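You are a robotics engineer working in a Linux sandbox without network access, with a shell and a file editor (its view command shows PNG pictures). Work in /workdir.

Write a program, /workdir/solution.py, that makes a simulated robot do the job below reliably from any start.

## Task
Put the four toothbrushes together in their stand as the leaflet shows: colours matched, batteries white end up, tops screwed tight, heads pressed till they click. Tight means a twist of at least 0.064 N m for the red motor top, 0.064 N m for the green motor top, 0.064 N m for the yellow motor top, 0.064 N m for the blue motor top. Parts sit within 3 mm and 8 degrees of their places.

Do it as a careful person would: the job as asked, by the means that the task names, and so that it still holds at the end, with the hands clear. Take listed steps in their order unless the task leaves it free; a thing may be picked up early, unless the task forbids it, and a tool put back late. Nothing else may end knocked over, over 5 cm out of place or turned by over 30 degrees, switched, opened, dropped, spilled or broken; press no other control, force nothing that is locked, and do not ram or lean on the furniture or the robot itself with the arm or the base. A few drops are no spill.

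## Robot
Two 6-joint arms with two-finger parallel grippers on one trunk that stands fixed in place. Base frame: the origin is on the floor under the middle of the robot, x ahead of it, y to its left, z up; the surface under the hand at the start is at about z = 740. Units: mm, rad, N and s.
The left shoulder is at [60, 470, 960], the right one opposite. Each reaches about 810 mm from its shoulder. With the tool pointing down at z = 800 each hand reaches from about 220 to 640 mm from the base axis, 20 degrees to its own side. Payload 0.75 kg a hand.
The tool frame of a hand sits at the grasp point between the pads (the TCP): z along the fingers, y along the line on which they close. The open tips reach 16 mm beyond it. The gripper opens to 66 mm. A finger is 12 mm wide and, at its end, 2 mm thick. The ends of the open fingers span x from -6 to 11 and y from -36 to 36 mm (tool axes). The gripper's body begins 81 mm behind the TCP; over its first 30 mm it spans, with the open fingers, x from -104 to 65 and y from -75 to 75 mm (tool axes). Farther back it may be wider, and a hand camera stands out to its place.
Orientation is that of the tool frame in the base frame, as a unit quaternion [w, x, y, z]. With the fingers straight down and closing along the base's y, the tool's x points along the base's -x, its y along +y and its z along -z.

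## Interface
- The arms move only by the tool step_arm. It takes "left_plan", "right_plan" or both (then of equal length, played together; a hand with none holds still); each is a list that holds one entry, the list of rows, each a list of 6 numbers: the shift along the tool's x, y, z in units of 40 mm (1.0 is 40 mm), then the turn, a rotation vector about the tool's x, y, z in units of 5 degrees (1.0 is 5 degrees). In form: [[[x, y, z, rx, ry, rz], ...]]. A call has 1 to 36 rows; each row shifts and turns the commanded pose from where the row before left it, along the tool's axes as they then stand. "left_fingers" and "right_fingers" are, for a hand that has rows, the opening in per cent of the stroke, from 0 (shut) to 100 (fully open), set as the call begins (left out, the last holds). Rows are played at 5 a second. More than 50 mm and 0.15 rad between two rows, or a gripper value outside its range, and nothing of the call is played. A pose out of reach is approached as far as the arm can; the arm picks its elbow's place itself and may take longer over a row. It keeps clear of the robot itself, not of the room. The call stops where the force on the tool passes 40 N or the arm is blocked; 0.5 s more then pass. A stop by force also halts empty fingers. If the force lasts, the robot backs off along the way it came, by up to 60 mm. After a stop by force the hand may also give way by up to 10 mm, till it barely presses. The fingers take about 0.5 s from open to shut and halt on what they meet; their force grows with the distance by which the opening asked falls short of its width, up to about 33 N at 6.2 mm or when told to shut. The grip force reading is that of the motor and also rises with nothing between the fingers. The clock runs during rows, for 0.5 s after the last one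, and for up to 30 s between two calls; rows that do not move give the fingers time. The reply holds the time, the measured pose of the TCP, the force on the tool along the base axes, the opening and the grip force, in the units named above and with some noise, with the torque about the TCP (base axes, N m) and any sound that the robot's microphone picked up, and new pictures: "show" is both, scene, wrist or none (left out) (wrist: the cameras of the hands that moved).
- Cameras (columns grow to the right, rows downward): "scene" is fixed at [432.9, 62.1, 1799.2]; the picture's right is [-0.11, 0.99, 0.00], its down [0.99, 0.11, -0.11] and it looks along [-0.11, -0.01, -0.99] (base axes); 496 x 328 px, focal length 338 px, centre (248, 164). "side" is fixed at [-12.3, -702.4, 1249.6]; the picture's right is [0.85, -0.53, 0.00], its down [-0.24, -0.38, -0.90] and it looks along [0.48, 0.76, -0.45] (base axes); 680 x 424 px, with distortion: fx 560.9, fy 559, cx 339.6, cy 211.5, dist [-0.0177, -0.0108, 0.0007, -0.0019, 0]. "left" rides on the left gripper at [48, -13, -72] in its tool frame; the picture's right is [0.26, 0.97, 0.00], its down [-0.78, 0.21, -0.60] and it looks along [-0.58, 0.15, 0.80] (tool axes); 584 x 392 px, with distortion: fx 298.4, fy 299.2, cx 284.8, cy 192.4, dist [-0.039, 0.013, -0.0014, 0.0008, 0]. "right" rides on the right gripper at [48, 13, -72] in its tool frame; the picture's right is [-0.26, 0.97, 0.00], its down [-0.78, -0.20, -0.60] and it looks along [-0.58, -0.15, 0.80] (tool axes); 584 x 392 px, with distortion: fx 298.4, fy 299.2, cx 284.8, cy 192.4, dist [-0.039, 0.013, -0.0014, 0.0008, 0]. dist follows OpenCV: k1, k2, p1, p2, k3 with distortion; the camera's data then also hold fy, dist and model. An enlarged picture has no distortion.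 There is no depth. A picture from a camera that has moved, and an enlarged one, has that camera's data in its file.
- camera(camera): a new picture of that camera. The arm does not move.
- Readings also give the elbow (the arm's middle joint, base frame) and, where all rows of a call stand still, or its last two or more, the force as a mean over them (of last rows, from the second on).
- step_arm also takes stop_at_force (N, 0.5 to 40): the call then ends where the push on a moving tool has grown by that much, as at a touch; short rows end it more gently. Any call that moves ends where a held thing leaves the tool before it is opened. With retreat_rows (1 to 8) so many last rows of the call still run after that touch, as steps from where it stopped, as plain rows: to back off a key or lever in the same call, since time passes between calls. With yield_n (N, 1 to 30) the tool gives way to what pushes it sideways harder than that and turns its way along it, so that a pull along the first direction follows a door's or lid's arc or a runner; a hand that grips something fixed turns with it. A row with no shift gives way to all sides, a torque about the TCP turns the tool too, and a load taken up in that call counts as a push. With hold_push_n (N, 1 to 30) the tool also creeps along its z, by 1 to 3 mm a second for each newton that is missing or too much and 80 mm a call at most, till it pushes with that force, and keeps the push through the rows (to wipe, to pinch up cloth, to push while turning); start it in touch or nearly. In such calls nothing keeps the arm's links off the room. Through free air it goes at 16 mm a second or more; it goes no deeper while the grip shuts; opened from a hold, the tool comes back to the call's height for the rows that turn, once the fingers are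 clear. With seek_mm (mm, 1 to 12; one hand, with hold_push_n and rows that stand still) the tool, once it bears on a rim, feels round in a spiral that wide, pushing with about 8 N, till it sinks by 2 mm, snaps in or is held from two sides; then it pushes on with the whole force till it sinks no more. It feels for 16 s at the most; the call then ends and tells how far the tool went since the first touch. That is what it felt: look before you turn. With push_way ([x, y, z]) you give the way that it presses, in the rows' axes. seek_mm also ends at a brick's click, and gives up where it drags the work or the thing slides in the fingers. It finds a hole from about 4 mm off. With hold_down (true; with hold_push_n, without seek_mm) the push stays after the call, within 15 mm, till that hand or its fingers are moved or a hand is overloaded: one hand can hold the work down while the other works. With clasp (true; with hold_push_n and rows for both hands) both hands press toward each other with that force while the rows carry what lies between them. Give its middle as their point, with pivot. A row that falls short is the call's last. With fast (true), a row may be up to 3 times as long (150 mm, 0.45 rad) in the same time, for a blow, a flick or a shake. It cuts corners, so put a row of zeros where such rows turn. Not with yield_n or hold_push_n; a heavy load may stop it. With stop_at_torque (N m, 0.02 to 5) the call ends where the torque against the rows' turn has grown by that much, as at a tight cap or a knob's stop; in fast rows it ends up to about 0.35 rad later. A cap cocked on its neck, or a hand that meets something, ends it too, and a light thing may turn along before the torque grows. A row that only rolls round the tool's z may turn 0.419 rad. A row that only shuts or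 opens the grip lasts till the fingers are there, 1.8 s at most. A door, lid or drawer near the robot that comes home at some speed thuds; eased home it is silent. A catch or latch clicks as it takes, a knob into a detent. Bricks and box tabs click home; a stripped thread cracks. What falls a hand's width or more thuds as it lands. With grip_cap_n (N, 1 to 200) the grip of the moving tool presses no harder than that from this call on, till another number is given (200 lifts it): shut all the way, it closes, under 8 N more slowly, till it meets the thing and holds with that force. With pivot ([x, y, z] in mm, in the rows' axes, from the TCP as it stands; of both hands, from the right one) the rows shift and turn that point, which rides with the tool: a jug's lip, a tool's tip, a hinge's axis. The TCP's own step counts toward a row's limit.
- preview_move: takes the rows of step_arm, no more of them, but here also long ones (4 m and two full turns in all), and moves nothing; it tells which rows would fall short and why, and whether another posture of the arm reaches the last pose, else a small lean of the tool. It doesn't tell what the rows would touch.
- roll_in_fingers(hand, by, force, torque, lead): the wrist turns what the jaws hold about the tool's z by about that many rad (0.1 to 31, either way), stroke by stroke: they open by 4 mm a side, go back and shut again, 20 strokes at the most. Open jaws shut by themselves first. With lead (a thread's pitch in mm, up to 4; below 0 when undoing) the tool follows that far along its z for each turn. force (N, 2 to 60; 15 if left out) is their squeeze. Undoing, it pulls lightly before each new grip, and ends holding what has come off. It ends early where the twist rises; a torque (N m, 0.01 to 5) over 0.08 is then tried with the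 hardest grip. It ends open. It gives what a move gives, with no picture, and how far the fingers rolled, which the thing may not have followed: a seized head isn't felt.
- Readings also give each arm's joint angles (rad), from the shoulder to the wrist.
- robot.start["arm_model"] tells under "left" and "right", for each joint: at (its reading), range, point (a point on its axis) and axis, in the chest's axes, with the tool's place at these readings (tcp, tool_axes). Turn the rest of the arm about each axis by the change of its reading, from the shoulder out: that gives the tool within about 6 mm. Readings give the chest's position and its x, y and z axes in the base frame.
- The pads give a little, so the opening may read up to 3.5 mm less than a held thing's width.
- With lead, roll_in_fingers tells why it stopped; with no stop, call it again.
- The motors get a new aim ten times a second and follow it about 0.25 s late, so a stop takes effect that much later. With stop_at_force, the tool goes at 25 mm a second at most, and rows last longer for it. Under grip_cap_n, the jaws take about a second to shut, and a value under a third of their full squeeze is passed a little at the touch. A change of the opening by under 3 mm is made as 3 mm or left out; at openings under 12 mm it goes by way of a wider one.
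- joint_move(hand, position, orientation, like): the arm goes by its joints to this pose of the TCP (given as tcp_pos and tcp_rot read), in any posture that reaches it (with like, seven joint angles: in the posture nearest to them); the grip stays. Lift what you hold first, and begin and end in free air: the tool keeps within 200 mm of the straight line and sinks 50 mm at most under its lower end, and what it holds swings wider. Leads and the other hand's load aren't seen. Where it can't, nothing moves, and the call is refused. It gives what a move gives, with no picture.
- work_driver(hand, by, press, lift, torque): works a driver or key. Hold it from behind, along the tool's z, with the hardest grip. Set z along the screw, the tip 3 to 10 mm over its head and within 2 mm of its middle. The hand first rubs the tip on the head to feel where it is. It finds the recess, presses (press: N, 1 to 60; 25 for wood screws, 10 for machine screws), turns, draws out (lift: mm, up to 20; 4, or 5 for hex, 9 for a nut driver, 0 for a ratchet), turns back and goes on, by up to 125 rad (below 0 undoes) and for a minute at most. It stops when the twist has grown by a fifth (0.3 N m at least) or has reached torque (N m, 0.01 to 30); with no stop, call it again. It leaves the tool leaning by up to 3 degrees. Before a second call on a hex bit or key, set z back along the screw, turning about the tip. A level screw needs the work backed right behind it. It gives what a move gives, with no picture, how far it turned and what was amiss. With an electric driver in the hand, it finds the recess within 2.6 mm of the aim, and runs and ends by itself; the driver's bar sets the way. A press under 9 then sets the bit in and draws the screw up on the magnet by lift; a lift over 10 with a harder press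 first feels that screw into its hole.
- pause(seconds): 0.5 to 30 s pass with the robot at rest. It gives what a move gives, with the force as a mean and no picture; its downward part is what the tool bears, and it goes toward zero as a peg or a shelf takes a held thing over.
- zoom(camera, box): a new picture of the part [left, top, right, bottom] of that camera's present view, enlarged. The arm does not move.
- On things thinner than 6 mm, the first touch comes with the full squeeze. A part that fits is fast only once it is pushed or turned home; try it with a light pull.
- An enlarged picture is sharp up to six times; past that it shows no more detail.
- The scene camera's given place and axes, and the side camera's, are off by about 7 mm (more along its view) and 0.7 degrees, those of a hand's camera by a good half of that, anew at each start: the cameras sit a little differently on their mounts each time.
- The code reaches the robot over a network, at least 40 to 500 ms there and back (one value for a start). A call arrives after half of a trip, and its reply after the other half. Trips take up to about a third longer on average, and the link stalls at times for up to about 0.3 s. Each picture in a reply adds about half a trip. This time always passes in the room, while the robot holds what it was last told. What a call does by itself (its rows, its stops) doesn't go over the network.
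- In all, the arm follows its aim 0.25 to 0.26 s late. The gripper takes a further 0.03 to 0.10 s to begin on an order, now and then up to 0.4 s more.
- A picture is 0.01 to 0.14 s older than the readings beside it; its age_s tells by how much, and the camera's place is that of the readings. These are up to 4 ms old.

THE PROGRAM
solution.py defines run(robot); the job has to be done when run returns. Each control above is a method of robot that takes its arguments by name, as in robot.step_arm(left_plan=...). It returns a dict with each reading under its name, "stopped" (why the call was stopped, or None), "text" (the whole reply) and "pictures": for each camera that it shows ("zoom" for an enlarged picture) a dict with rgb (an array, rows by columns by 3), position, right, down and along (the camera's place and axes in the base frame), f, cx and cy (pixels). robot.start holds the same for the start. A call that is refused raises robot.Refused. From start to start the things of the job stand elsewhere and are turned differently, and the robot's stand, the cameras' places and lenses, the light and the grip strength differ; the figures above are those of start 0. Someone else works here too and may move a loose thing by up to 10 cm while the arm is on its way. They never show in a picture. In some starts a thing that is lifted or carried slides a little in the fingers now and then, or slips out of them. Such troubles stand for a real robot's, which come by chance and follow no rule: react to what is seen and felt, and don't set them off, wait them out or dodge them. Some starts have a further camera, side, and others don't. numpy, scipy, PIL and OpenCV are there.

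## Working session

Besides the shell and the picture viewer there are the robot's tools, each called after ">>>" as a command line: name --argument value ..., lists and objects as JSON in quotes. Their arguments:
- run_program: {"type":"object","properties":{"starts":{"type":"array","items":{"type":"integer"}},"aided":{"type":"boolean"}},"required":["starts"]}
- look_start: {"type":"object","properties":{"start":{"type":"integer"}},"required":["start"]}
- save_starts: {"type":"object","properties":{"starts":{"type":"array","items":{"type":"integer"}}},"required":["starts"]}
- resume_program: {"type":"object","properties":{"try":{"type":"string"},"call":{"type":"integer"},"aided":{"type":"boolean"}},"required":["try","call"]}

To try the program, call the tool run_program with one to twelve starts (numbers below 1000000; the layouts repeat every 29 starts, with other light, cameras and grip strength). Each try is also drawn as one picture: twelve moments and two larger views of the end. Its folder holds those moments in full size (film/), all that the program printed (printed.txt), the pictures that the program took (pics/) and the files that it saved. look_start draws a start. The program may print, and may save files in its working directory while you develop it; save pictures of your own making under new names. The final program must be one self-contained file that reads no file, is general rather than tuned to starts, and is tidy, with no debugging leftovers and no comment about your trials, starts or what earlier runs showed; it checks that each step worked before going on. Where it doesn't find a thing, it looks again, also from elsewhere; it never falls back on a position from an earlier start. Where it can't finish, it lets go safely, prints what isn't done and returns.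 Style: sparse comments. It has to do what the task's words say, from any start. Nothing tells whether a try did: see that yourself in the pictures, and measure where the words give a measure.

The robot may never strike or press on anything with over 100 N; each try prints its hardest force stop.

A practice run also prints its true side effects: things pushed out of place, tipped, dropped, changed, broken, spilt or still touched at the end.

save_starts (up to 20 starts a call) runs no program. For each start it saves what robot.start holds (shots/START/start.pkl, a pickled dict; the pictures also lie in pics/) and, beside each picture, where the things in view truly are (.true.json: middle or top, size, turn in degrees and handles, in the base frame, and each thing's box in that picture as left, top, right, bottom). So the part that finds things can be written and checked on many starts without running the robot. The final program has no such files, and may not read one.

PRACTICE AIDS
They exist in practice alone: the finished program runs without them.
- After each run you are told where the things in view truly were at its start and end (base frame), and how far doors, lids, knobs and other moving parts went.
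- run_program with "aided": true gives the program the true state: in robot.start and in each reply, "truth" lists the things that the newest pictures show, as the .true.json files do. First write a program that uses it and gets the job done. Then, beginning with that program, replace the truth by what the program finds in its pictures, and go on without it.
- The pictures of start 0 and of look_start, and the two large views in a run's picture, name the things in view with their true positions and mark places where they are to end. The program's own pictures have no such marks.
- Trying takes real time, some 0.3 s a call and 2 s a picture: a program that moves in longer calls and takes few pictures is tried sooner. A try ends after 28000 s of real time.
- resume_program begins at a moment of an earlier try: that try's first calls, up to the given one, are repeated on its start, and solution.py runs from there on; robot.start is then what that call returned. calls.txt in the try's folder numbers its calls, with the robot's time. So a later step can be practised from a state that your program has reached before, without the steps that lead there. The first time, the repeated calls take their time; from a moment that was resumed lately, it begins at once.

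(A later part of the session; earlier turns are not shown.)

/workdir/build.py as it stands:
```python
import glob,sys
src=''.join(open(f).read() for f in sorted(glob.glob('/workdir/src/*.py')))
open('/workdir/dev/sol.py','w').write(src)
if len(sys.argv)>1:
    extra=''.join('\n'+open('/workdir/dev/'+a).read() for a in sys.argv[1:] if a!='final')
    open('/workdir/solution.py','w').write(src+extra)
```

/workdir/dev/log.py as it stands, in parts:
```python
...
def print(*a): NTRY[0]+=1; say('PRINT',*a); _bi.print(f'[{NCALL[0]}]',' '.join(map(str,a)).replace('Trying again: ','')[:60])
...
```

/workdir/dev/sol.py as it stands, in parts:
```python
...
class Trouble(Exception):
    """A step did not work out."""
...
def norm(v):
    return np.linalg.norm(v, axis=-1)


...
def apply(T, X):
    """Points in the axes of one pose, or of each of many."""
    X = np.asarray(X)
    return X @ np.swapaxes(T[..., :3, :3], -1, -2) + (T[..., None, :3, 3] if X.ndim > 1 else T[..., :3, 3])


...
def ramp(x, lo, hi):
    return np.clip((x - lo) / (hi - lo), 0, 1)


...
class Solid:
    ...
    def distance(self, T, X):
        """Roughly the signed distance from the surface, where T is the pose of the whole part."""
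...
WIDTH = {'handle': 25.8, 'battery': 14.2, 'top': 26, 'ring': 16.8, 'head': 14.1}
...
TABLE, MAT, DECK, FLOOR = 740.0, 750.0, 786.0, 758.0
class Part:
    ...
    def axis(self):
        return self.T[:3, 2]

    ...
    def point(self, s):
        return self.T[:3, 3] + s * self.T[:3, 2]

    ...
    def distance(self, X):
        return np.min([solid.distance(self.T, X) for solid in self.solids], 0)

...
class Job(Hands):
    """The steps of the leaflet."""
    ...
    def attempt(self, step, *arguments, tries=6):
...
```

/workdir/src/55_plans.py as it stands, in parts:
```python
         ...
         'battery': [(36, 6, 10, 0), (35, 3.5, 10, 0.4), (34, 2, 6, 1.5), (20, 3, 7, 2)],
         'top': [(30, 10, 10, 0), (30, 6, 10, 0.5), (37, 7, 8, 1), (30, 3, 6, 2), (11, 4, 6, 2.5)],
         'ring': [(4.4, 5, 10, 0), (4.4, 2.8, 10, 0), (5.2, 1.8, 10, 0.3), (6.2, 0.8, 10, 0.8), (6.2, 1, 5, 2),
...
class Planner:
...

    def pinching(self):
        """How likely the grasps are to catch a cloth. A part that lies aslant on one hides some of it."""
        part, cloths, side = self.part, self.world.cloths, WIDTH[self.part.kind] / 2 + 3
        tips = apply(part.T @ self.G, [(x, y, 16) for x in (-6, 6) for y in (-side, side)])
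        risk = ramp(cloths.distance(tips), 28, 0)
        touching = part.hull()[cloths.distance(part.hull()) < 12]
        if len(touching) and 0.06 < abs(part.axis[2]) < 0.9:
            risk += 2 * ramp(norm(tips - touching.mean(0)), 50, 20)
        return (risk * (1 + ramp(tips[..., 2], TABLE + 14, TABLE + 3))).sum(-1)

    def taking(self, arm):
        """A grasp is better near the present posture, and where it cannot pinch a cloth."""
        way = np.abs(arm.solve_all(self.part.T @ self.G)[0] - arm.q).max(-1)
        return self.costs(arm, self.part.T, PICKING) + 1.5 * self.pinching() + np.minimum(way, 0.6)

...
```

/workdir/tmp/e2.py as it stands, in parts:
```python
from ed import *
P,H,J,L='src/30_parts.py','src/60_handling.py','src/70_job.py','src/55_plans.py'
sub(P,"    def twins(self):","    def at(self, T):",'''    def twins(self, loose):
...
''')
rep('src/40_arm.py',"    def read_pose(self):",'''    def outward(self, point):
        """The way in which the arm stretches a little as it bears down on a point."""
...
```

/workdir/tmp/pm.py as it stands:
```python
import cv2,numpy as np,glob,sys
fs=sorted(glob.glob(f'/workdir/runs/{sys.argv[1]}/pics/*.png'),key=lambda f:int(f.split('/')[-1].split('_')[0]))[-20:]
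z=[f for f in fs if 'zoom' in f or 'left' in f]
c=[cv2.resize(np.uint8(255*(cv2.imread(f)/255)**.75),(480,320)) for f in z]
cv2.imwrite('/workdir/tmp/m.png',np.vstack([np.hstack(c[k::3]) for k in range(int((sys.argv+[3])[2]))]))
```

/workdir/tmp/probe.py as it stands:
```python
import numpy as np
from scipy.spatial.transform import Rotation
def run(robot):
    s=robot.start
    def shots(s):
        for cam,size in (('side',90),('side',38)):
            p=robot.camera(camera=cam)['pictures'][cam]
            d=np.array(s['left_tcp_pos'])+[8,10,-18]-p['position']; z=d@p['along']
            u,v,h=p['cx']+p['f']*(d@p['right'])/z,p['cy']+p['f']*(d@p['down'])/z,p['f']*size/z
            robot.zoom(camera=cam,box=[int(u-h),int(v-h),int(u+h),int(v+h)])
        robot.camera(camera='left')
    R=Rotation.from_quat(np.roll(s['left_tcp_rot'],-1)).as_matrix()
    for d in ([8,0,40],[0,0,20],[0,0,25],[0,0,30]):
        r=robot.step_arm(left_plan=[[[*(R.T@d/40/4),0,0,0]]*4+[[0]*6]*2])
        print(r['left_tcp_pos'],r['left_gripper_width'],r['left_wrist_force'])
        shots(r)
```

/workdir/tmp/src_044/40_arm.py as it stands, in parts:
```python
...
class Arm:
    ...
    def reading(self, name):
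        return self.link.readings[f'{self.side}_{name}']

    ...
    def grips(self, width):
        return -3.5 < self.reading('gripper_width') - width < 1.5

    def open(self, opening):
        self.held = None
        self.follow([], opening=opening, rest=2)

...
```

```bash
cd /workdir && export OMP_NUM_THREADS=1 OPENBLAS_NUM_THREADS=1 && python3 - <<'EOF'
f='src/55_plans.py'; s=open(f).read()
old=s[s.index('    def pinching(self):'):s.index('    def taking(self')]
new='''    def pinching(self):
        """How likely the grasps are to catch a cloth: one by the finger tips, or one at the foot of a top."""
        part, cloths, side = self.part, self.world.cloths, WIDTH[self.part.kind] / 2 + 3
        tips = apply(part.T @ self.G, [(x, y, 16) for x in (-6, 6) for y in (-side, side)])
        risk = ramp(cloths.distance(tips), 28, 0) * (1 + ramp(tips[..., 2], TABLE + 14, TABLE + 3))
        if part.kind == 'top' and part.axis[2] < 0.5:
            risk += 4 * ramp(cloths.distance(part.point(-10)), 16, 10) * ramp(norm(tips - part.point(0)), 52, 32)
        return risk.sum(-1)

'''
s=s.replace(old,new)
s=s.replace("(30, 3, 6, 2), (11, 4, 6, 2.5)],","(30, 3, 6, 2), (11, 4, 6, 2.5), (47, 6, 8, 4)],")
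open(f,'w').write(s)
f='src/40_arm.py'; s=open(f).read()
s=s.replace("return -3.5 < self.reading('gripper_width') - width < 1.5","return -max(3.5, width / 5.3) < self.reading('gripper_width') - width < 1.5")
open(f,'w').write(s)
EOF
python3 build.py && python3 tmp/cl1.py | tail -6; cat > dev/short.py <<'EOF'
def _short(self):
    B=self.world.brushes
    for k,c in (('handle','red'),('handle','green'),('battery','red'),('top','red')): self.attempt(self.mount,k,B[c],[])
    raise Trouble('short test')
Job.assemble=_short; Job.report=lambda s:None
EOF
python3 build.py log.py short.py
```

```text
(30, 10, 10, 0) tilt -70 tot 27.69 take 24.55 base 1.95 seat 3.14 [ 0.25  0.25 -0.94]
(30, 6, 10, 0.5) tilt -70 tot 27.58 take 23.97 base 1.81 seat 3.12 [ 0.25  0.25 -0.94]
(37, 7, 8, 1) tilt -80 tot 22.1 take 17.55 base 1.85 seat 3.56 [ 0.27  0.08 -0.96]
(30, 3, 6, 2) tilt -70 tot 28.33 take 23.19 base 1.68 seat 3.14 [ 0.25  0.25 -0.94]
(11, 4, 6, 2.5) tilt -50 tot 37.65 take 32.14 base 3.25 seat 3.01 [ 0.2   0.56 -0.8 ]
(47, 6, 8, 4) tilt -80 tot 15.03 take 7.54 base 1.78 seat 3.5 [-0.07  0.07 -1.  ]
```

>>> run_program --starts '[190,132,74,103,16,219]' --aided true

```text
start 190: the program ran to its end; ended at 381 s after 161 calls; force stops 0; side effects: pj top was pushed out of place; picture: runs/052_start190/film.png
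truly, at the start (base frame, mm): red brush handle middle [638.0, 249.0, 780.0], turned -129.0 degrees; purple battery middle [382.0, 266.0, 775.0], turned 53.0 degrees; red name ring middle [375.0, 323.0, 754.0], turned -60.0 degrees; green brush handle middle [509.0, 388.0, 753.0], turned -177.0 degrees; purple battery middle [378.0, 54.0, 775.0], turned -103.0 degrees; green name ring middle [417.0, 244.0, 754.0], turned 0.0 degrees; yellow brush handle middle [513.0, -306.0, 790.0], turned 3.0 degrees; purple battery middle [469.0, -260.0, 775.0], turned 128.0 degrees; yellow name ring middle [399.0, -183.0, 754.0], turned 8.0 degrees; blue brush handle middle [572.0, -297.0, 790.0], turned -115.0 degrees; purple battery middle [343.0, -230.0, 765.0], turned -147.0 degrees; blue name ring middle [342.0, 70.0, 744.0], turned 26.0 degrees; red motor top middle [558.0, 347.0, 759.0], turned 159.0 degrees; white brush head middle [563.0, 183.0, 784.0], turned -90.0 degrees; green motor top middle [662.0, 332.0, 753.0], turned 58.0 degrees; white brush head middle [563.0, 243.0, 784.0], turned -90.0 degrees
truly, at the end (base frame, mm): red brush handle middle [484.0, 101.0, 798.0], turned -151.0 degrees; purple battery middle [484.0, 101.0, 821.0], turned -175.0 degrees; red name ring middle [375.0, 323.0, 754.0], turned -60.0 degrees; green brush handle middle [483.0, 39.0, 798.0], turned 175.0 degrees; purple battery middle [378.0, 54.0, 775.0], turned -103.0 degrees; green name ring middle [417.0, 244.0, 754.0], turned 0.0 degrees; yellow brush handle middle [513.0, -306.0, 790.0], turned 3.0 degrees; purple battery middle [469.0, -260.0, 775.0], turned 128.0 degrees; yellow name ring middle [399.0, -183.0, 754.0], turned 8.0 degrees; blue brush handle middle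 [572.0, -297.0, 790.0], turned -115.0 degrees; purple battery middle [343.0, -230.0, 765.0], turned -147.0 degrees; blue name ring middle [342.0, 70.0, 744.0], turned 26.0 degrees; red motor top middle [484.0, 101.0, 874.0], turned -156.0 degrees; white brush head middle [564.0, 179.0, 785.0], turned -91.0 degrees; green motor top middle [704.0, 296.0, 753.0], turned 172.0 degrees; white brush head middle [561.0, 240.0, 785.0], turned -93.0 degrees
[159] Stopped: short test.

start 132: the program ran to its end; ended at 364 s after 145 calls; force stops 0; side effects: none; picture: runs/052_start132/film.png
truly, at the start (base frame, mm): red brush handle middle [638.0, 249.0, 780.0], turned -129.0 degrees; purple battery middle [382.0, 266.0, 775.0], turned 53.0 degrees; red name ring middle [375.0, 323.0, 754.0], turned -61.0 degrees; green brush handle middle [509.0, 388.0, 753.0], turned -177.0 degrees; purple battery middle [378.0, 54.0, 775.0], turned -104.0 degrees; green name ring middle [417.0, 244.0, 754.0], turned -1.0 degrees; yellow brush handle middle [513.0, -306.0, 790.0], turned 3.0 degrees; purple battery middle [469.0, -260.0, 775.0], turned 128.0 degrees; yellow name ring middle [399.0, -183.0, 754.0], turned 8.0 degrees; blue brush handle middle [572.0, -297.0, 790.0], turned -115.0 degrees; purple battery middle [343.0, -230.0, 765.0], turned -147.0 degrees; blue name ring middle [342.0, 70.0, 744.0], turned 26.0 degrees; red motor top middle [558.0, 346.0, 759.0], turned 159.0 degrees; white brush head middle [563.0, 183.0, 784.0], turned -90.0 degrees; green motor top middle [662.0, 332.0, 753.0], turned 58.0 degrees; white brush head middle [563.0, 243.0, 784.0], turned -90.0 degrees
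truly, at the end (base frame, mm): red brush handle middle [484.0, 101.0, 798.0], turned -146.0 degrees; purple battery middle [484.0, 102.0, 821.0], turned 176.0 degrees; red name ring middle [375.0, 323.0, 754.0], turned -61.0 degrees; green brush handle middle [483.0, 39.0, 798.0], turned -176.0 degrees; purple battery middle [378.0, 54.0, 775.0], turned -104.0 degrees; green name ring middle [417.0, 244.0, 754.0], turned -1.0 degrees; yellow brush handle middle [513.0, -306.0, 790.0], turned 3.0 degrees; purple battery middle [469.0, -260.0, 775.0], turned 128.0 degrees; yellow name ring middle [399.0, -183.0, 754.0], turned 8.0 degrees; blue brush handle middle [572.0, -297.0, 790.0], turned -115.0 degrees; purple battery middle [343.0, -230.0, 765.0], turned -147.0 degrees; blue name ring middle [342.0, 70.0, 744.0], turned 26.0 degrees; red motor top middle [484.0, 101.0, 874.0], turned -148.0 degrees; white brush head middle [564.0, 183.0, 784.0], turned -90.0 degrees; green motor top middle [662.0, 332.0, 753.0], turned 58.0 degrees; white brush head middle [564.0, 243.0, 784.0], turned -90.0 degrees
[143] Stopped: short test.

start 74: the program ran to its end; ended at 392 s after 147 calls; force stops 0; side effects: pj top was pushed out of place; picture: runs/052_start74/film.png
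truly, at the start (base frame, mm): red brush handle middle [638.0, 249.0, 780.0], turned -129.0 degrees; purple battery middle [382.0, 266.0, 775.0], turned 53.0 degrees; red name ring middle [375.0, 323.0, 754.0], turned -61.0 degrees; green brush handle middle [509.0, 388.0, 753.0], turned -177.0 degrees; purple battery middle [378.0, 54.0, 775.0], turned -104.0 degrees; green name ring middle [417.0, 244.0, 754.0], turned -1.0 degrees; yellow brush handle middle [513.0, -306.0, 790.0], turned 3.0 degrees; purple battery middle [469.0, -260.0, 775.0], turned 128.0 degrees; yellow name ring middle [399.0, -183.0, 754.0], turned 8.0 degrees; blue brush handle middle [572.0, -297.0, 790.0], turned -115.0 degrees; purple battery middle [343.0, -230.0, 765.0], turned -147.0 degrees; blue name ring middle [342.0, 70.0, 744.0], turned 26.0 degrees; red motor top middle [558.0, 346.0, 759.0], turned 159.0 degrees; white brush head middle [563.0, 183.0, 784.0], turned -90.0 degrees; green motor top middle [662.0, 332.0, 753.0], turned 58.0 degrees; white brush head middle [563.0, 243.0, 784.0], turned -90.0 degrees
truly, at the end (base frame, mm): red brush handle middle [483.0, 101.0, 798.0], turned -142.0 degrees; purple battery middle [483.0, 101.0, 821.0], turned -171.0 degrees; red name ring middle [375.0, 323.0, 754.0], turned -61.0 degrees; green brush handle middle [483.0, 38.0, 798.0], turned 173.0 degrees; purple battery middle [378.0, 54.0, 775.0], turned -104.0 degrees; green name ring middle [417.0, 244.0, 754.0], turned -1.0 degrees; yellow brush handle middle [513.0, -306.0, 790.0], turned 3.0 degrees; purple battery middle [469.0, -260.0, 775.0], turned 128.0 degrees; yellow name ring middle [399.0, -183.0, 754.0], turned 8.0 degrees; blue brush handle middle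 [572.0, -297.0, 790.0], turned -115.0 degrees; purple battery middle [343.0, -230.0, 765.0], turned -147.0 degrees; blue name ring middle [342.0, 70.0, 744.0], turned 26.0 degrees; red motor top middle [483.0, 101.0, 874.0], turned -151.0 degrees; white brush head middle [564.0, 183.0, 784.0], turned -90.0 degrees; green motor top middle [662.0, 332.0, 753.0], turned 58.0 degrees; white brush head middle [563.0, 241.0, 785.0], turned -90.0 degrees
[145] Stopped: short test.

start 103: the program ran to its end; ended at 386 s after 150 calls; force stops 0; side effects: none; picture: runs/052_start103/film.png
truly, at the start (base frame, mm): red brush handle middle [638.0, 249.0, 780.0], turned -129.0 degrees; purple battery middle [382.0, 266.0, 775.0], turned 53.0 degrees; red name ring middle [375.0, 323.0, 754.0], turned -60.0 degrees; green brush handle middle [509.0, 388.0, 753.0], turned -177.0 degrees; purple battery middle [378.0, 54.0, 775.0], turned -103.0 degrees; green name ring middle [417.0, 244.0, 754.0], turned 0.0 degrees; yellow brush handle middle [513.0, -306.0, 790.0], turned 3.0 degrees; purple battery middle [469.0, -260.0, 775.0], turned 128.0 degrees; yellow name ring middle [399.0, -183.0, 754.0], turned 8.0 degrees; blue brush handle middle [572.0, -297.0, 790.0], turned -115.0 degrees; purple battery middle [343.0, -230.0, 765.0], turned -147.0 degrees; blue name ring middle [342.0, 70.0, 744.0], turned 26.0 degrees; red motor top middle [558.0, 347.0, 759.0], turned 159.0 degrees; white brush head middle [563.0, 183.0, 784.0], turned -90.0 degrees; green motor top middle [662.0, 332.0, 753.0], turned 58.0 degrees; white brush head middle [563.0, 243.0, 784.0], turned -90.0 degrees
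truly, at the end (base frame, mm): red brush handle middle [484.0, 102.0, 798.0], turned -146.0 degrees; purple battery middle [484.0, 102.0, 821.0], turned 179.0 degrees; red name ring middle [375.0, 323.0, 754.0], turned -60.0 degrees; green brush handle middle [484.0, 39.0, 798.0], turned -169.0 degrees; purple battery middle [378.0, 54.0, 775.0], turned -103.0 degrees; green name ring middle [417.0, 244.0, 754.0], turned 0.0 degrees; yellow brush handle middle [513.0, -306.0, 790.0], turned 3.0 degrees; purple battery middle [469.0, -260.0, 775.0], turned 128.0 degrees; yellow name ring middle [399.0, -183.0, 754.0], turned 8.0 degrees; blue brush handle middle [572.0, -297.0, 790.0], turned -115.0 degrees; purple battery middle [343.0, -230.0, 765.0], turned -147.0 degrees; blue name ring middle [342.0, 70.0, 744.0], turned 26.0 degrees; red motor top middle [484.0, 102.0, 874.0], turned -148.0 degrees; white brush head middle [564.0, 183.0, 784.0], turned -90.0 degrees; green motor top middle [662.0, 332.0, 753.0], turned 58.0 degrees; white brush head middle [563.0, 243.0, 784.0], turned -90.0 degrees
[148] Stopped: short test.

start 16: the program ran to its end; ended at 379 s after 148 calls; force stops 0; side effects: none; picture: runs/052_start16/film.png
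truly, at the start (base frame, mm): red brush handle middle [638.0, 249.0, 780.0], turned -129.0 degrees; purple battery middle [382.0, 266.0, 775.0], turned 53.0 degrees; red name ring middle [375.0, 323.0, 754.0], turned -61.0 degrees; green brush handle middle [509.0, 388.0, 753.0], turned -177.0 degrees; purple battery middle [378.0, 54.0, 775.0], turned -104.0 degrees; green name ring middle [417.0, 244.0, 754.0], turned -1.0 degrees; yellow brush handle middle [513.0, -306.0, 790.0], turned 3.0 degrees; purple battery middle [469.0, -260.0, 775.0], turned 128.0 degrees; yellow name ring middle [399.0, -183.0, 754.0], turned 8.0 degrees; blue brush handle middle [572.0, -297.0, 790.0], turned -115.0 degrees; purple battery middle [343.0, -230.0, 765.0], turned -147.0 degrees; blue name ring middle [342.0, 70.0, 744.0], turned 26.0 degrees; red motor top middle [558.0, 346.0, 759.0], turned 159.0 degrees; white brush head middle [563.0, 183.0, 784.0], turned -90.0 degrees; green motor top middle [662.0, 332.0, 753.0], turned 58.0 degrees; white brush head middle [563.0, 243.0, 784.0], turned -90.0 degrees
truly, at the end (base frame, mm): red brush handle middle [484.0, 100.0, 798.0], turned -148.0 degrees; purple battery middle [484.0, 100.0, 821.0], turned -169.0 degrees; red name ring middle [375.0, 323.0, 754.0], turned -61.0 degrees; green brush handle middle [483.0, 38.0, 798.0], turned -167.0 degrees; purple battery middle [378.0, 54.0, 775.0], turned -104.0 degrees; green name ring middle [417.0, 244.0, 754.0], turned -1.0 degrees; yellow brush handle middle [513.0, -306.0, 790.0], turned 3.0 degrees; purple battery middle [469.0, -260.0, 775.0], turned 128.0 degrees; yellow name ring middle [399.0, -183.0, 754.0], turned 8.0 degrees; blue brush handle middle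 [572.0, -297.0, 790.0], turned -115.0 degrees; purple battery middle [343.0, -230.0, 765.0], turned -147.0 degrees; blue name ring middle [342.0, 70.0, 744.0], turned 26.0 degrees; red motor top middle [484.0, 100.0, 874.0], turned -151.0 degrees; white brush head middle [564.0, 183.0, 784.0], turned -90.0 degrees; green motor top middle [662.0, 332.0, 753.0], turned 58.0 degrees; white brush head middle [564.0, 243.0, 784.0], turned -90.0 degrees
[146] Stopped: short test.

start 219: the program ran to its end; ended at 404 s after 144 calls; force stops 0; side effects: none; picture: runs/052_start219/film.png
truly, at the start (base frame, mm): red brush handle middle [638.0, 249.0, 780.0], turned -129.0 degrees; purple battery middle [382.0, 266.0, 775.0], turned 53.0 degrees; red name ring middle [375.0, 323.0, 754.0], turned -61.0 degrees; green brush handle middle [509.0, 388.0, 753.0], turned -177.0 degrees; purple battery middle [378.0, 54.0, 775.0], turned -104.0 degrees; green name ring middle [417.0, 244.0, 754.0], turned -1.0 degrees; yellow brush handle middle [513.0, -306.0, 790.0], turned 3.0 degrees; purple battery middle [469.0, -260.0, 775.0], turned 128.0 degrees; yellow name ring middle [399.0, -183.0, 754.0], turned 8.0 degrees; blue brush handle middle [572.0, -297.0, 790.0], turned -115.0 degrees; purple battery middle [343.0, -230.0, 765.0], turned -147.0 degrees; blue name ring middle [342.0, 70.0, 744.0], turned 26.0 degrees; red motor top middle [558.0, 346.0, 759.0], turned 159.0 degrees; white brush head middle [563.0, 183.0, 784.0], turned -90.0 degrees; green motor top middle [662.0, 332.0, 753.0], turned 58.0 degrees; white brush head middle [563.0, 243.0, 784.0], turned -90.0 degrees
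truly, at the end (base frame, mm): red brush handle middle [483.0, 101.0, 798.0], turned -146.0 degrees; purple battery middle [484.0, 101.0, 821.0], turned -170.0 degrees; green brush handle middle [482.0, 39.0, 798.0], turned -170.0 degrees; purple battery middle [378.0, 54.0, 775.0], turned -104.0 degrees; green name ring middle [417.0, 244.0, 754.0], turned -1.0 degrees; yellow brush handle middle [513.0, -306.0, 790.0], turned 3.0 degrees; purple battery middle [469.0, -260.0, 775.0], turned 128.0 degrees; yellow name ring middle [399.0, -183.0, 754.0], turned 8.0 degrees; blue brush handle middle [572.0, -297.0, 790.0], turned -115.0 degrees; purple battery middle [343.0, -230.0, 765.0], turned -147.0 degrees; blue name ring middle [342.0, 70.0, 744.0], turned 26.0 degrees; red motor top middle [483.0, 101.0, 874.0], turned -149.0 degrees; white brush head middle [564.0, 183.0, 784.0], turned -90.0 degrees; green motor top middle [662.0, 332.0, 753.0], turned 58.0 degrees; white brush head middle [564.0, 243.0, 784.0], turned -90.0 degrees; yellow motor top middle [626.0, -293.0, 753.0], turned -123.0 degrees
[142] Stopped: short test.
```

```bash
cd /workdir && cp tmp/final_045.py solution.py; for s in 190 132 74 103 16 219; do echo == $s; sed -n '/MOUNT top red/,$p' runs/052_start$s/log.txt | grep -E "plan red top|closed|!!|bear|glimpse|inspect|see_held|held" | cut -c1-140; done
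```

```text
== 190
[116 297s]  plan red top left cost 15.50 take -80 give -80 open 34.00 tip s 45.96 
[118 306s]  plan red top left cost 14.39 take -70 give -70 open 34.00 tip s 44.95 
[122 314s]  closed 21.80 33.40
[127 331s]    held True foot [-0.7  1.9 -2.5] turn [1.8 2.4 0.3] [0.72] [0.61, 0.79] TRUE [483.0, 104.0, 907.0] t4 y-155.0
[131 334s]    held True foot [ 0.4 -1.1  0.9] turn [-0.1 -0.6 -0.3] [0.86] [0.71, 0.91] TRUE [488.0, 105.0, 893.0] t7 y-155.0
[139 347s]    bear 2.50  moved [-5.8 -8.9 -0.4] foot [ 2.2 -1.2 80.1] F [-1.4, -0.3, 6.7] Tq [0.1, -0.01, 0.09]
[141 347s]    held True foot [-0.3 -0.2 -0.2] turn [-0.7  1.1 -0. ] [0.82] [0.75, 0.83] TRUE [485.0, 101.0, 878.0] t0 y-155.0
[146 352s]    held True foot [-0.8  1.2 -1. ] turn [ 1.  -0.7  0.3] [0.88] [0.79, 0.9] TRUE [483.0, 106.0, 895.0] t6 y-155.0
[153 364s]    bear 2.50  moved [  4.6 -12.3  -3.5] foot [ 2.4 -4.  76.3] F [1.9, -5.5, 7.7] Tq [-0.23, -0.06, -0.06]
[155 364s]    held True foot [-1.3  0.7  0.6] turn [ 0.7  2.  -0.1] [0.82] [0.74, 0.83] TRUE [485.0, 98.0, 874.0] t2 y-156.0
[159 369s]   glimpse red top True [0.1 0.5 8.2] [ 0.4 -0.4  1.9] [0.35, 0.86, 0.87, 0.69] TRUE [484.0, 101.0, 874.0] t0 y-156.0
[159 369s]  inspect red brush True
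== 132
[113 292s]  plan red top left cost 16.74 take -70 give -70 open 34.00 tip s 44.95 
[116 304s]  plan red top left cost 14.69 take -70 give -70 open 34.00 tip s 44.95 
[121 314s]  closed 21.40 32.90
[126 331s]    held True foot [ 0.   1.8 -3.5] turn [ 1.8  1.7 -0. ] [0.78] [0.7, 0.82] TRUE [483.0, 103.0, 905.0] t3 y-148.0
[130 334s]    held True foot [ 0.3 -1.3 -0.2] turn [-0.7 -0.  -0. ] [0.82] [0.7, 0.87] TRUE [484.0, 108.0, 890.0] t8 y-148.0
[137 347s]    bear 2.50  moved [ -2.3 -13.4  -5.7] foot [ 2.6 -5.6 75.3] F [0.2, -5.8, 6.8] Tq [-0.13, -0.12, 0.16]
[139 347s]    held True foot [-1.3  0.8  0.3] turn [ 0.8  2.3 -0.2] [0.73] [0.65, 0.77] TRUE [485.0, 96.0, 874.0] t3 y-149.0
[143 352s]   glimpse red top True [1.2 0.4 5.9] [ 0.9 -0.6  2.2] [0.33, 0.89, 0.89, 0.26] TRUE [484.0, 101.0, 874.0] t0 y-148.0
[143 352s]  inspect red brush True
== 74
[114 313s]  plan red top left cost 16.85 take 90 give 90 open 32.00 tip s 11.00 
[116 326s]  plan red top left cost 13.63 take -70 give -70 open 34.00 tip s 44.95 
[118 332s]  plan red top left cost 13.05 take -70 give -70 open 34.00 tip s 44.95 
[124 342s]  closed 22.40 32.60
[129 360s]    held True foot [ 0.7  2.1 -1.7] turn [ 1.8  2.5 -0. ] [0.82] [0.75, 0.86] TRUE [488.0, 100.0, 909.0] t3 y-151.0
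[133 364s]    held True foot [ 0.1 -0.3  0.2] turn [ 0.6 -0.8 -0.2] [0.88] [0.75, 0.91] TRUE [488.0, 106.0, 892.0] t7 y-150.0
[140 376s]    bear 2.50  moved [ -6.1 -11.5  -4.4] foot [-0.2 -4.6 76.2] F [0.2, -1.0, 6.0] Tq [-0.08, -0.1, 0.08]
[142 376s]    held True foot [ 0.3  1.9 -0.8] turn [ 2.9 -0.2  0.1] [0.82] [0.74, 0.83] TRUE [483.0, 99.0, 874.0] t1 y-151.0
[145 380s]   glimpse red top True [0.2 0.7 6.9] [ 0.6 -1.   4.3] [0.29, 0.87, 0.88, 0.29] TRUE [483.0, 101.0, 874.0] t0 y-151.0
[145 380s]  inspect red brush True
== 103
[119 315s]  plan red top left cost 14.97 take -80 give -80 open 34.00 tip s 45.96 
[122 327s]  plan red top left cost 14.21 take -70 give -70 open 34.00 tip s 44.95 
[127 336s]  closed 21.80 32.80
[133 355s]    held True foot [-0.3 -1.2 -2.8] turn [-2.   2.5  0.2] [0.76] [0.64, 0.85] TRUE [484.0, 103.0, 904.0] t3 y-148.0
[137 359s]    held True foot [ 0.5  0.2 -0. ] turn [-0.1 -0.3 -0. ] [0.84] [0.71, 0.89] TRUE [485.0, 108.0, 893.0] t7 y-148.0
[142 369s]    bear 2.50  moved [ -2.4 -14.2  -2.3] foot [ 0.7 -5.5 76.9] F [2.1, -4.3, 8.6] Tq [-0.23, -0.08, 0.04]
[144 369s]    held True foot [-0.6  1.3 -1.4] turn [2.1 1.1 0. ] [0.79] [0.7, 0.81] TRUE [483.0, 97.0, 874.0] t2 y-148.0
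[148 374s]   glimpse red top True [1.3 0.  5.4] [ 0.5 -0.6  9.5] [0.29, 0.86, 0.87, 0.3] TRUE [484.0, 102.0, 874.0] t0 y-148.0
[148 374s]  inspect red brush True
== 16
[118 309s]  plan red top left cost 15.87 take -70 give -70 open 34.00 tip s 44.95 
[120 319s]  plan red top left cost 14.37 take -70 give -70 open 34.00 tip s 44.95 
[124 328s]  closed 22.20 24.00
[130 347s]    held True foot [-0.3  1.  -2.5] turn [0.9 0.9 0.1] [0.78] [0.69, 0.84] TRUE [485.0, 102.0, 906.0] t2 y-150.0
[134 350s]    held True foot [ 0.1  0.1 -0.5] turn [-0.5  0.3 -0. ] [0.83] [0.71, 0.89] TRUE [486.0, 105.0, 894.0] t7 y-150.0
[140 362s]    bear 2.50  moved [ -1.6 -13.2  -2.9] foot [ 1.1 -4.6 76.1] F [1.9, -5.4, 6.8] Tq [-0.23, -0.05, 0.09]
[142 362s]    held True foot [-0.9  1.4 -0.8] turn [ 2.3  1.8 -0.1] [0.73] [0.73, 0.69] TRUE [484.0, 96.0, 874.0] t3 y-152.0
[146 366s]   glimpse red top True [0.6 0.6 5.3] [ 0.9 -0.7  2.3] [0.41, 0.9, 0.9, 0.22] TRUE [484.0, 100.0, 874.0] t0 y-151.0
[146 366s]  inspect red brush True
== 219
[113 326s]  plan red top left cost 15.41 take -80 give -80 open 34.00 tip s 45.96 
[116 339s]  plan red top left cost 14.16 take -70 give -70 open 34.00 tip s 44.95 
[123 352s]  closed 22.60 28.20
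[128 370s]    held True foot [ 1.4 -0.2 -1.1] turn [-0.9  2.  -0. ] [0.79] [0.72, 0.85] TRUE [487.0, 101.0, 913.0] t1 y-149.0
[132 374s]    held True foot [ 0.7  1.9 -0.2] turn [ 0.6 -0.5 -0.1] [0.82] [0.65, 0.91] TRUE [487.0, 104.0, 897.0] t7 y-149.0
[137 386s]    bear 2.50  moved [-6.8 -9.6 -3.6] foot [ 0.3 -2.6 76.5] F [-0.7, -3.5, 4.7] Tq [0.02, -0.01, 0.13]
[139 386s]    held True foot [ 0.2  1.4 -1.1] turn [ 3.1 -1.1  0.1] [0.73] [0.59, 0.79] TRUE [482.0, 97.0, 874.0] t2 y-149.0
[142 391s]   glimpse red top True [0.5 0.8 7.2] [ 0.9 -1.  -0.2] [0.26, 0.87, 0.87, 0.21] TRUE [483.0, 101.0, 874.0] t0 y-149.0
[142 391s]  inspect red brush True
```

```bash
cd /workdir && python3 - <<'EOF'
s=open('tmp/probe.py').read()
s=s[:s.index("    R=Rotation")]+"""    r=s
    for d,a in (([8,10,70],0),([0,0,10],25),([0,0,10],25),([0,0,40],15)):
        R=Rotation.from_quat(np.roll(r['left_tcp_rot'],-1)).as_matrix(); rows=[]
        for k in range(5):
            rows.append([*(R.T@d/40/5),0,-a/25,0]); R=R@Rotation.from_rotvec([0,-np.radians(a/5),0]).as_matrix()
        r=robot.step_arm(left_plan=[rows+[[0]*6]*2],pivot=[32,0,27])
        print(r['left_tcp_pos'],r['left_gripper_width'],r['stopped'],Rotation.from_quat(np.roll(r['left_tcp_rot'],-1)).as_matrix()[:,2].round(2))
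        shots(r)
"""
open('solution.py','w').write(s); open('tmp/probe2.py','w').write(s)
EOF
```

```text
(no output)
```

>>> resume_program --try "047_start190" --call 71

```text
start 190: the program ran to its end; ended at 221 s after 24 calls; force stops 0; side effects: tb top red is still touched; picture: runs/053_start190/film.png
truly, at the start (base frame, mm): red brush handle middle [638.0, 249.0, 780.0], turned -129.0 degrees; purple battery middle [382.0, 266.0, 775.0], turned 53.0 degrees; red name ring middle [375.0, 323.0, 754.0], turned -60.0 degrees; green brush handle middle [509.0, 388.0, 753.0], turned -177.0 degrees; purple battery middle [378.0, 54.0, 775.0], turned -103.0 degrees; green name ring middle [417.0, 244.0, 754.0], turned 0.0 degrees; yellow brush handle middle [513.0, -306.0, 790.0], turned 3.0 degrees; purple battery middle [469.0, -260.0, 775.0], turned 128.0 degrees; yellow name ring middle [399.0, -183.0, 754.0], turned 8.0 degrees; blue brush handle middle [572.0, -297.0, 790.0], turned -115.0 degrees; purple battery middle [343.0, -230.0, 765.0], turned -147.0 degrees; blue name ring middle [342.0, 70.0, 744.0], turned 26.0 degrees; red motor top middle [558.0, 347.0, 759.0], turned 159.0 degrees; white brush head middle [563.0, 183.0, 784.0], turned -90.0 degrees; green motor top middle [662.0, 332.0, 753.0], turned 58.0 degrees; white brush head middle [563.0, 243.0, 784.0], turned -90.0 degrees
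truly, at the end (base frame, mm): red brush handle middle [638.0, 249.0, 780.0], turned -129.0 degrees; purple battery middle [382.0, 266.0, 775.0], turned 53.0 degrees; red name ring middle [375.0, 323.0, 754.0], turned -60.0 degrees; green brush handle middle [483.0, 39.0, 798.0], turned 84.0 degrees; purple battery middle [378.0, 54.0, 775.0], turned -103.0 degrees; green name ring middle [417.0, 244.0, 754.0], turned 0.0 degrees; yellow brush handle middle [513.0, -306.0, 790.0], turned 3.0 degrees; purple battery middle [469.0, -260.0, 775.0], turned 128.0 degrees; yellow name ring middle [399.0, -183.0, 754.0], turned 8.0 degrees; blue brush handle middle [572.0, -297.0, 790.0], turned -115.0 degrees; purple battery middle [343.0, -230.0, 765.0], turned -147.0 degrees; blue name ring middle [342.0, 70.0, 744.0], turned 26.0 degrees; red motor top middle [563.0, 333.0, 854.0], turned -118.0 degrees; white brush head middle [563.0, 183.0, 784.0], turned -90.0 degrees; green motor top middle [662.0, 332.0, 753.0], turned 58.0 degrees; white brush head middle [563.0, 243.0, 784.0], turned -90.0 degrees
[554.5, 358.1, 810.1] 24.2 None [-0.01  0.36 -0.93]
[562.6, 340.0, 848.2] 24.2 None [-0.    0.71 -0.71]
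[563.8, 327.9, 853.3] 24.2 None [-0.01  0.88 -0.48]
[562.3, 327.4, 857.5] 24.2 None [-0.01  0.89 -0.46]
```

```bash
cd /workdir && cp tmp/final_045.py solution.py && python3 tmp/pm.py 053_start190 2
```

```text
(no output)
```

View /workdir/tmp/m.png

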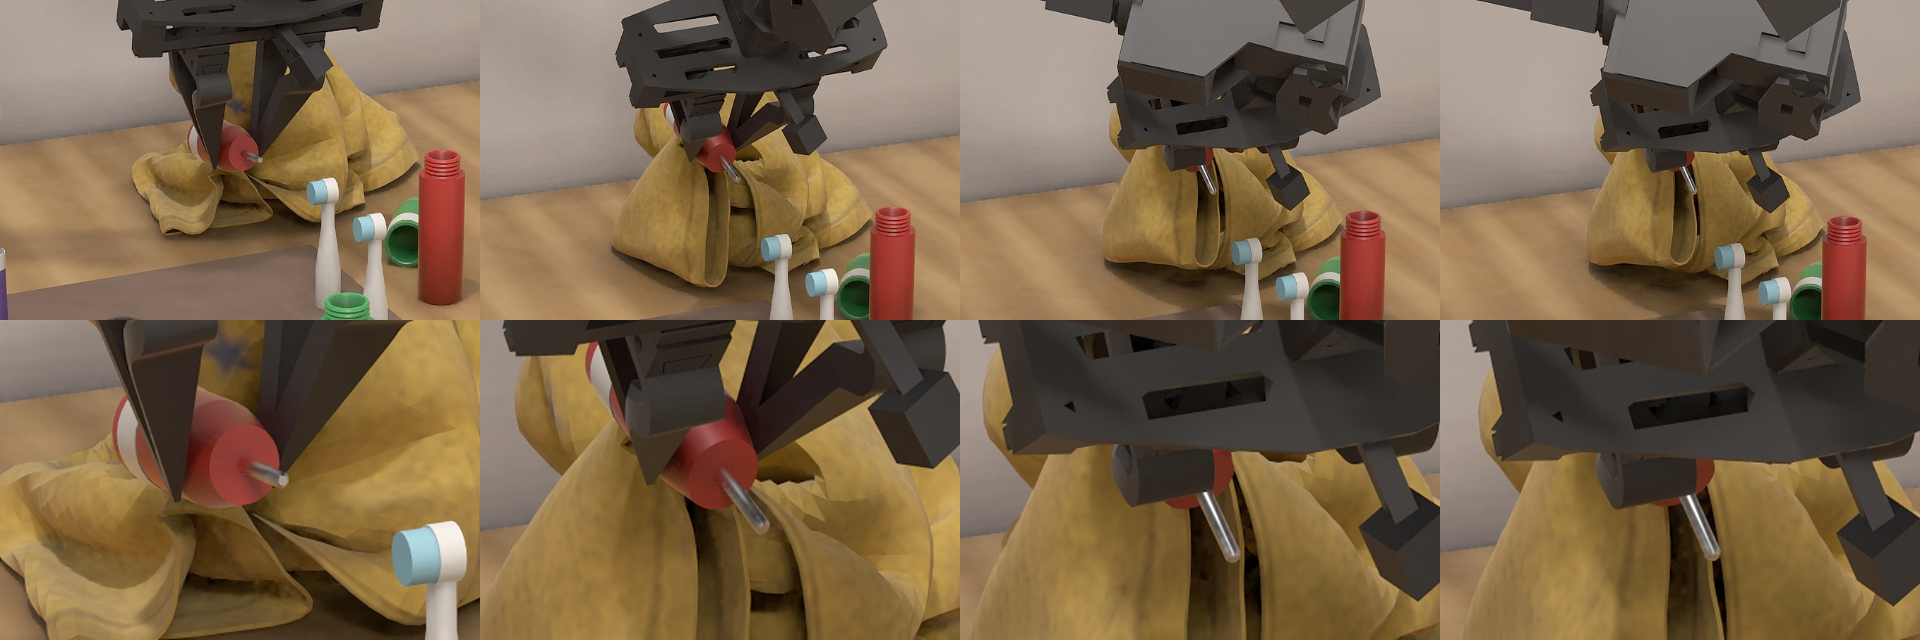

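```bash
cd /workdir && cmp solution.py tmp/final_045.py && echo same; ls runs | tail -15; cat tmp/probe2.py; cat tmp/pm.py
```

```text
same
047_start161
047_start190
047_start45
047_start74
048_start190
049_start190
050_start190
051_start190
052_start103
052_start132
052_start16
052_start190
052_start219
052_start74
053_start190
import numpy as np
from scipy.spatial.transform import Rotation
def run(robot):
    s=robot.start
    def shots(s):
        for cam,size in (('side',90),('side',38)):
            p=robot.camera(camera=cam)['pictures'][cam]
            d=np.array(s['left_tcp_pos'])+[8,10,-18]-p['position']; z=d@p['along']
            u,v,h=p['cx']+p['f']*(d@p['right'])/z,p['cy']+p['f']*(d@p['down'])/z,p['f']*size/z
            robot.zoom(camera=cam,box=[int(u-h),int(v-h),int(u+h),int(v+h)])
        robot.camera(camera='left')
    r=s
    for d,a in (([8,10,70],0),([0,0,10],25),([0,0,10],25),([0,0,40],15)):
        R=Rotation.from_quat(np.roll(r['left_tcp_rot'],-1)).as_matrix(); rows=[]
        for k in range(5):
            rows.append([*(R.T@d/40/5),0,-a/25,0]); R=R@Rotation.from_rotvec([0,-np.radians(a/5),0]).as_matrix()
        r=robot.step_arm(left_plan=[rows+[[0]*6]*2],pivot=[32,0,27])
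        print(r['left_tcp_pos'],r['left_gripper_width'],r['stopped'],Rotation.from_quat(np.roll(r['left_tcp_rot'],-1)).as_matrix()[:,2].round(2))
        shots(r)
import cv2,numpy as np,glob,sys
fs=sorted(glob.glob(f'/workdir/runs/{sys.argv[1]}/pics/*.png'),key=lambda f:int(f.split('/')[-1].split('_')[0]))[-20:]
z=[f for f in fs if 'zoom' in f or 'left' in f]
c=[cv2.resize(np.uint8(255*(cv2.imread(f)/255)**.75),(480,320)) for f in z]
cv2.imwrite('/workdir/tmp/m.png',np.vstack([np.hstack(c[k::3]) for k in range(int((sys.argv+[3])[2]))]))
```

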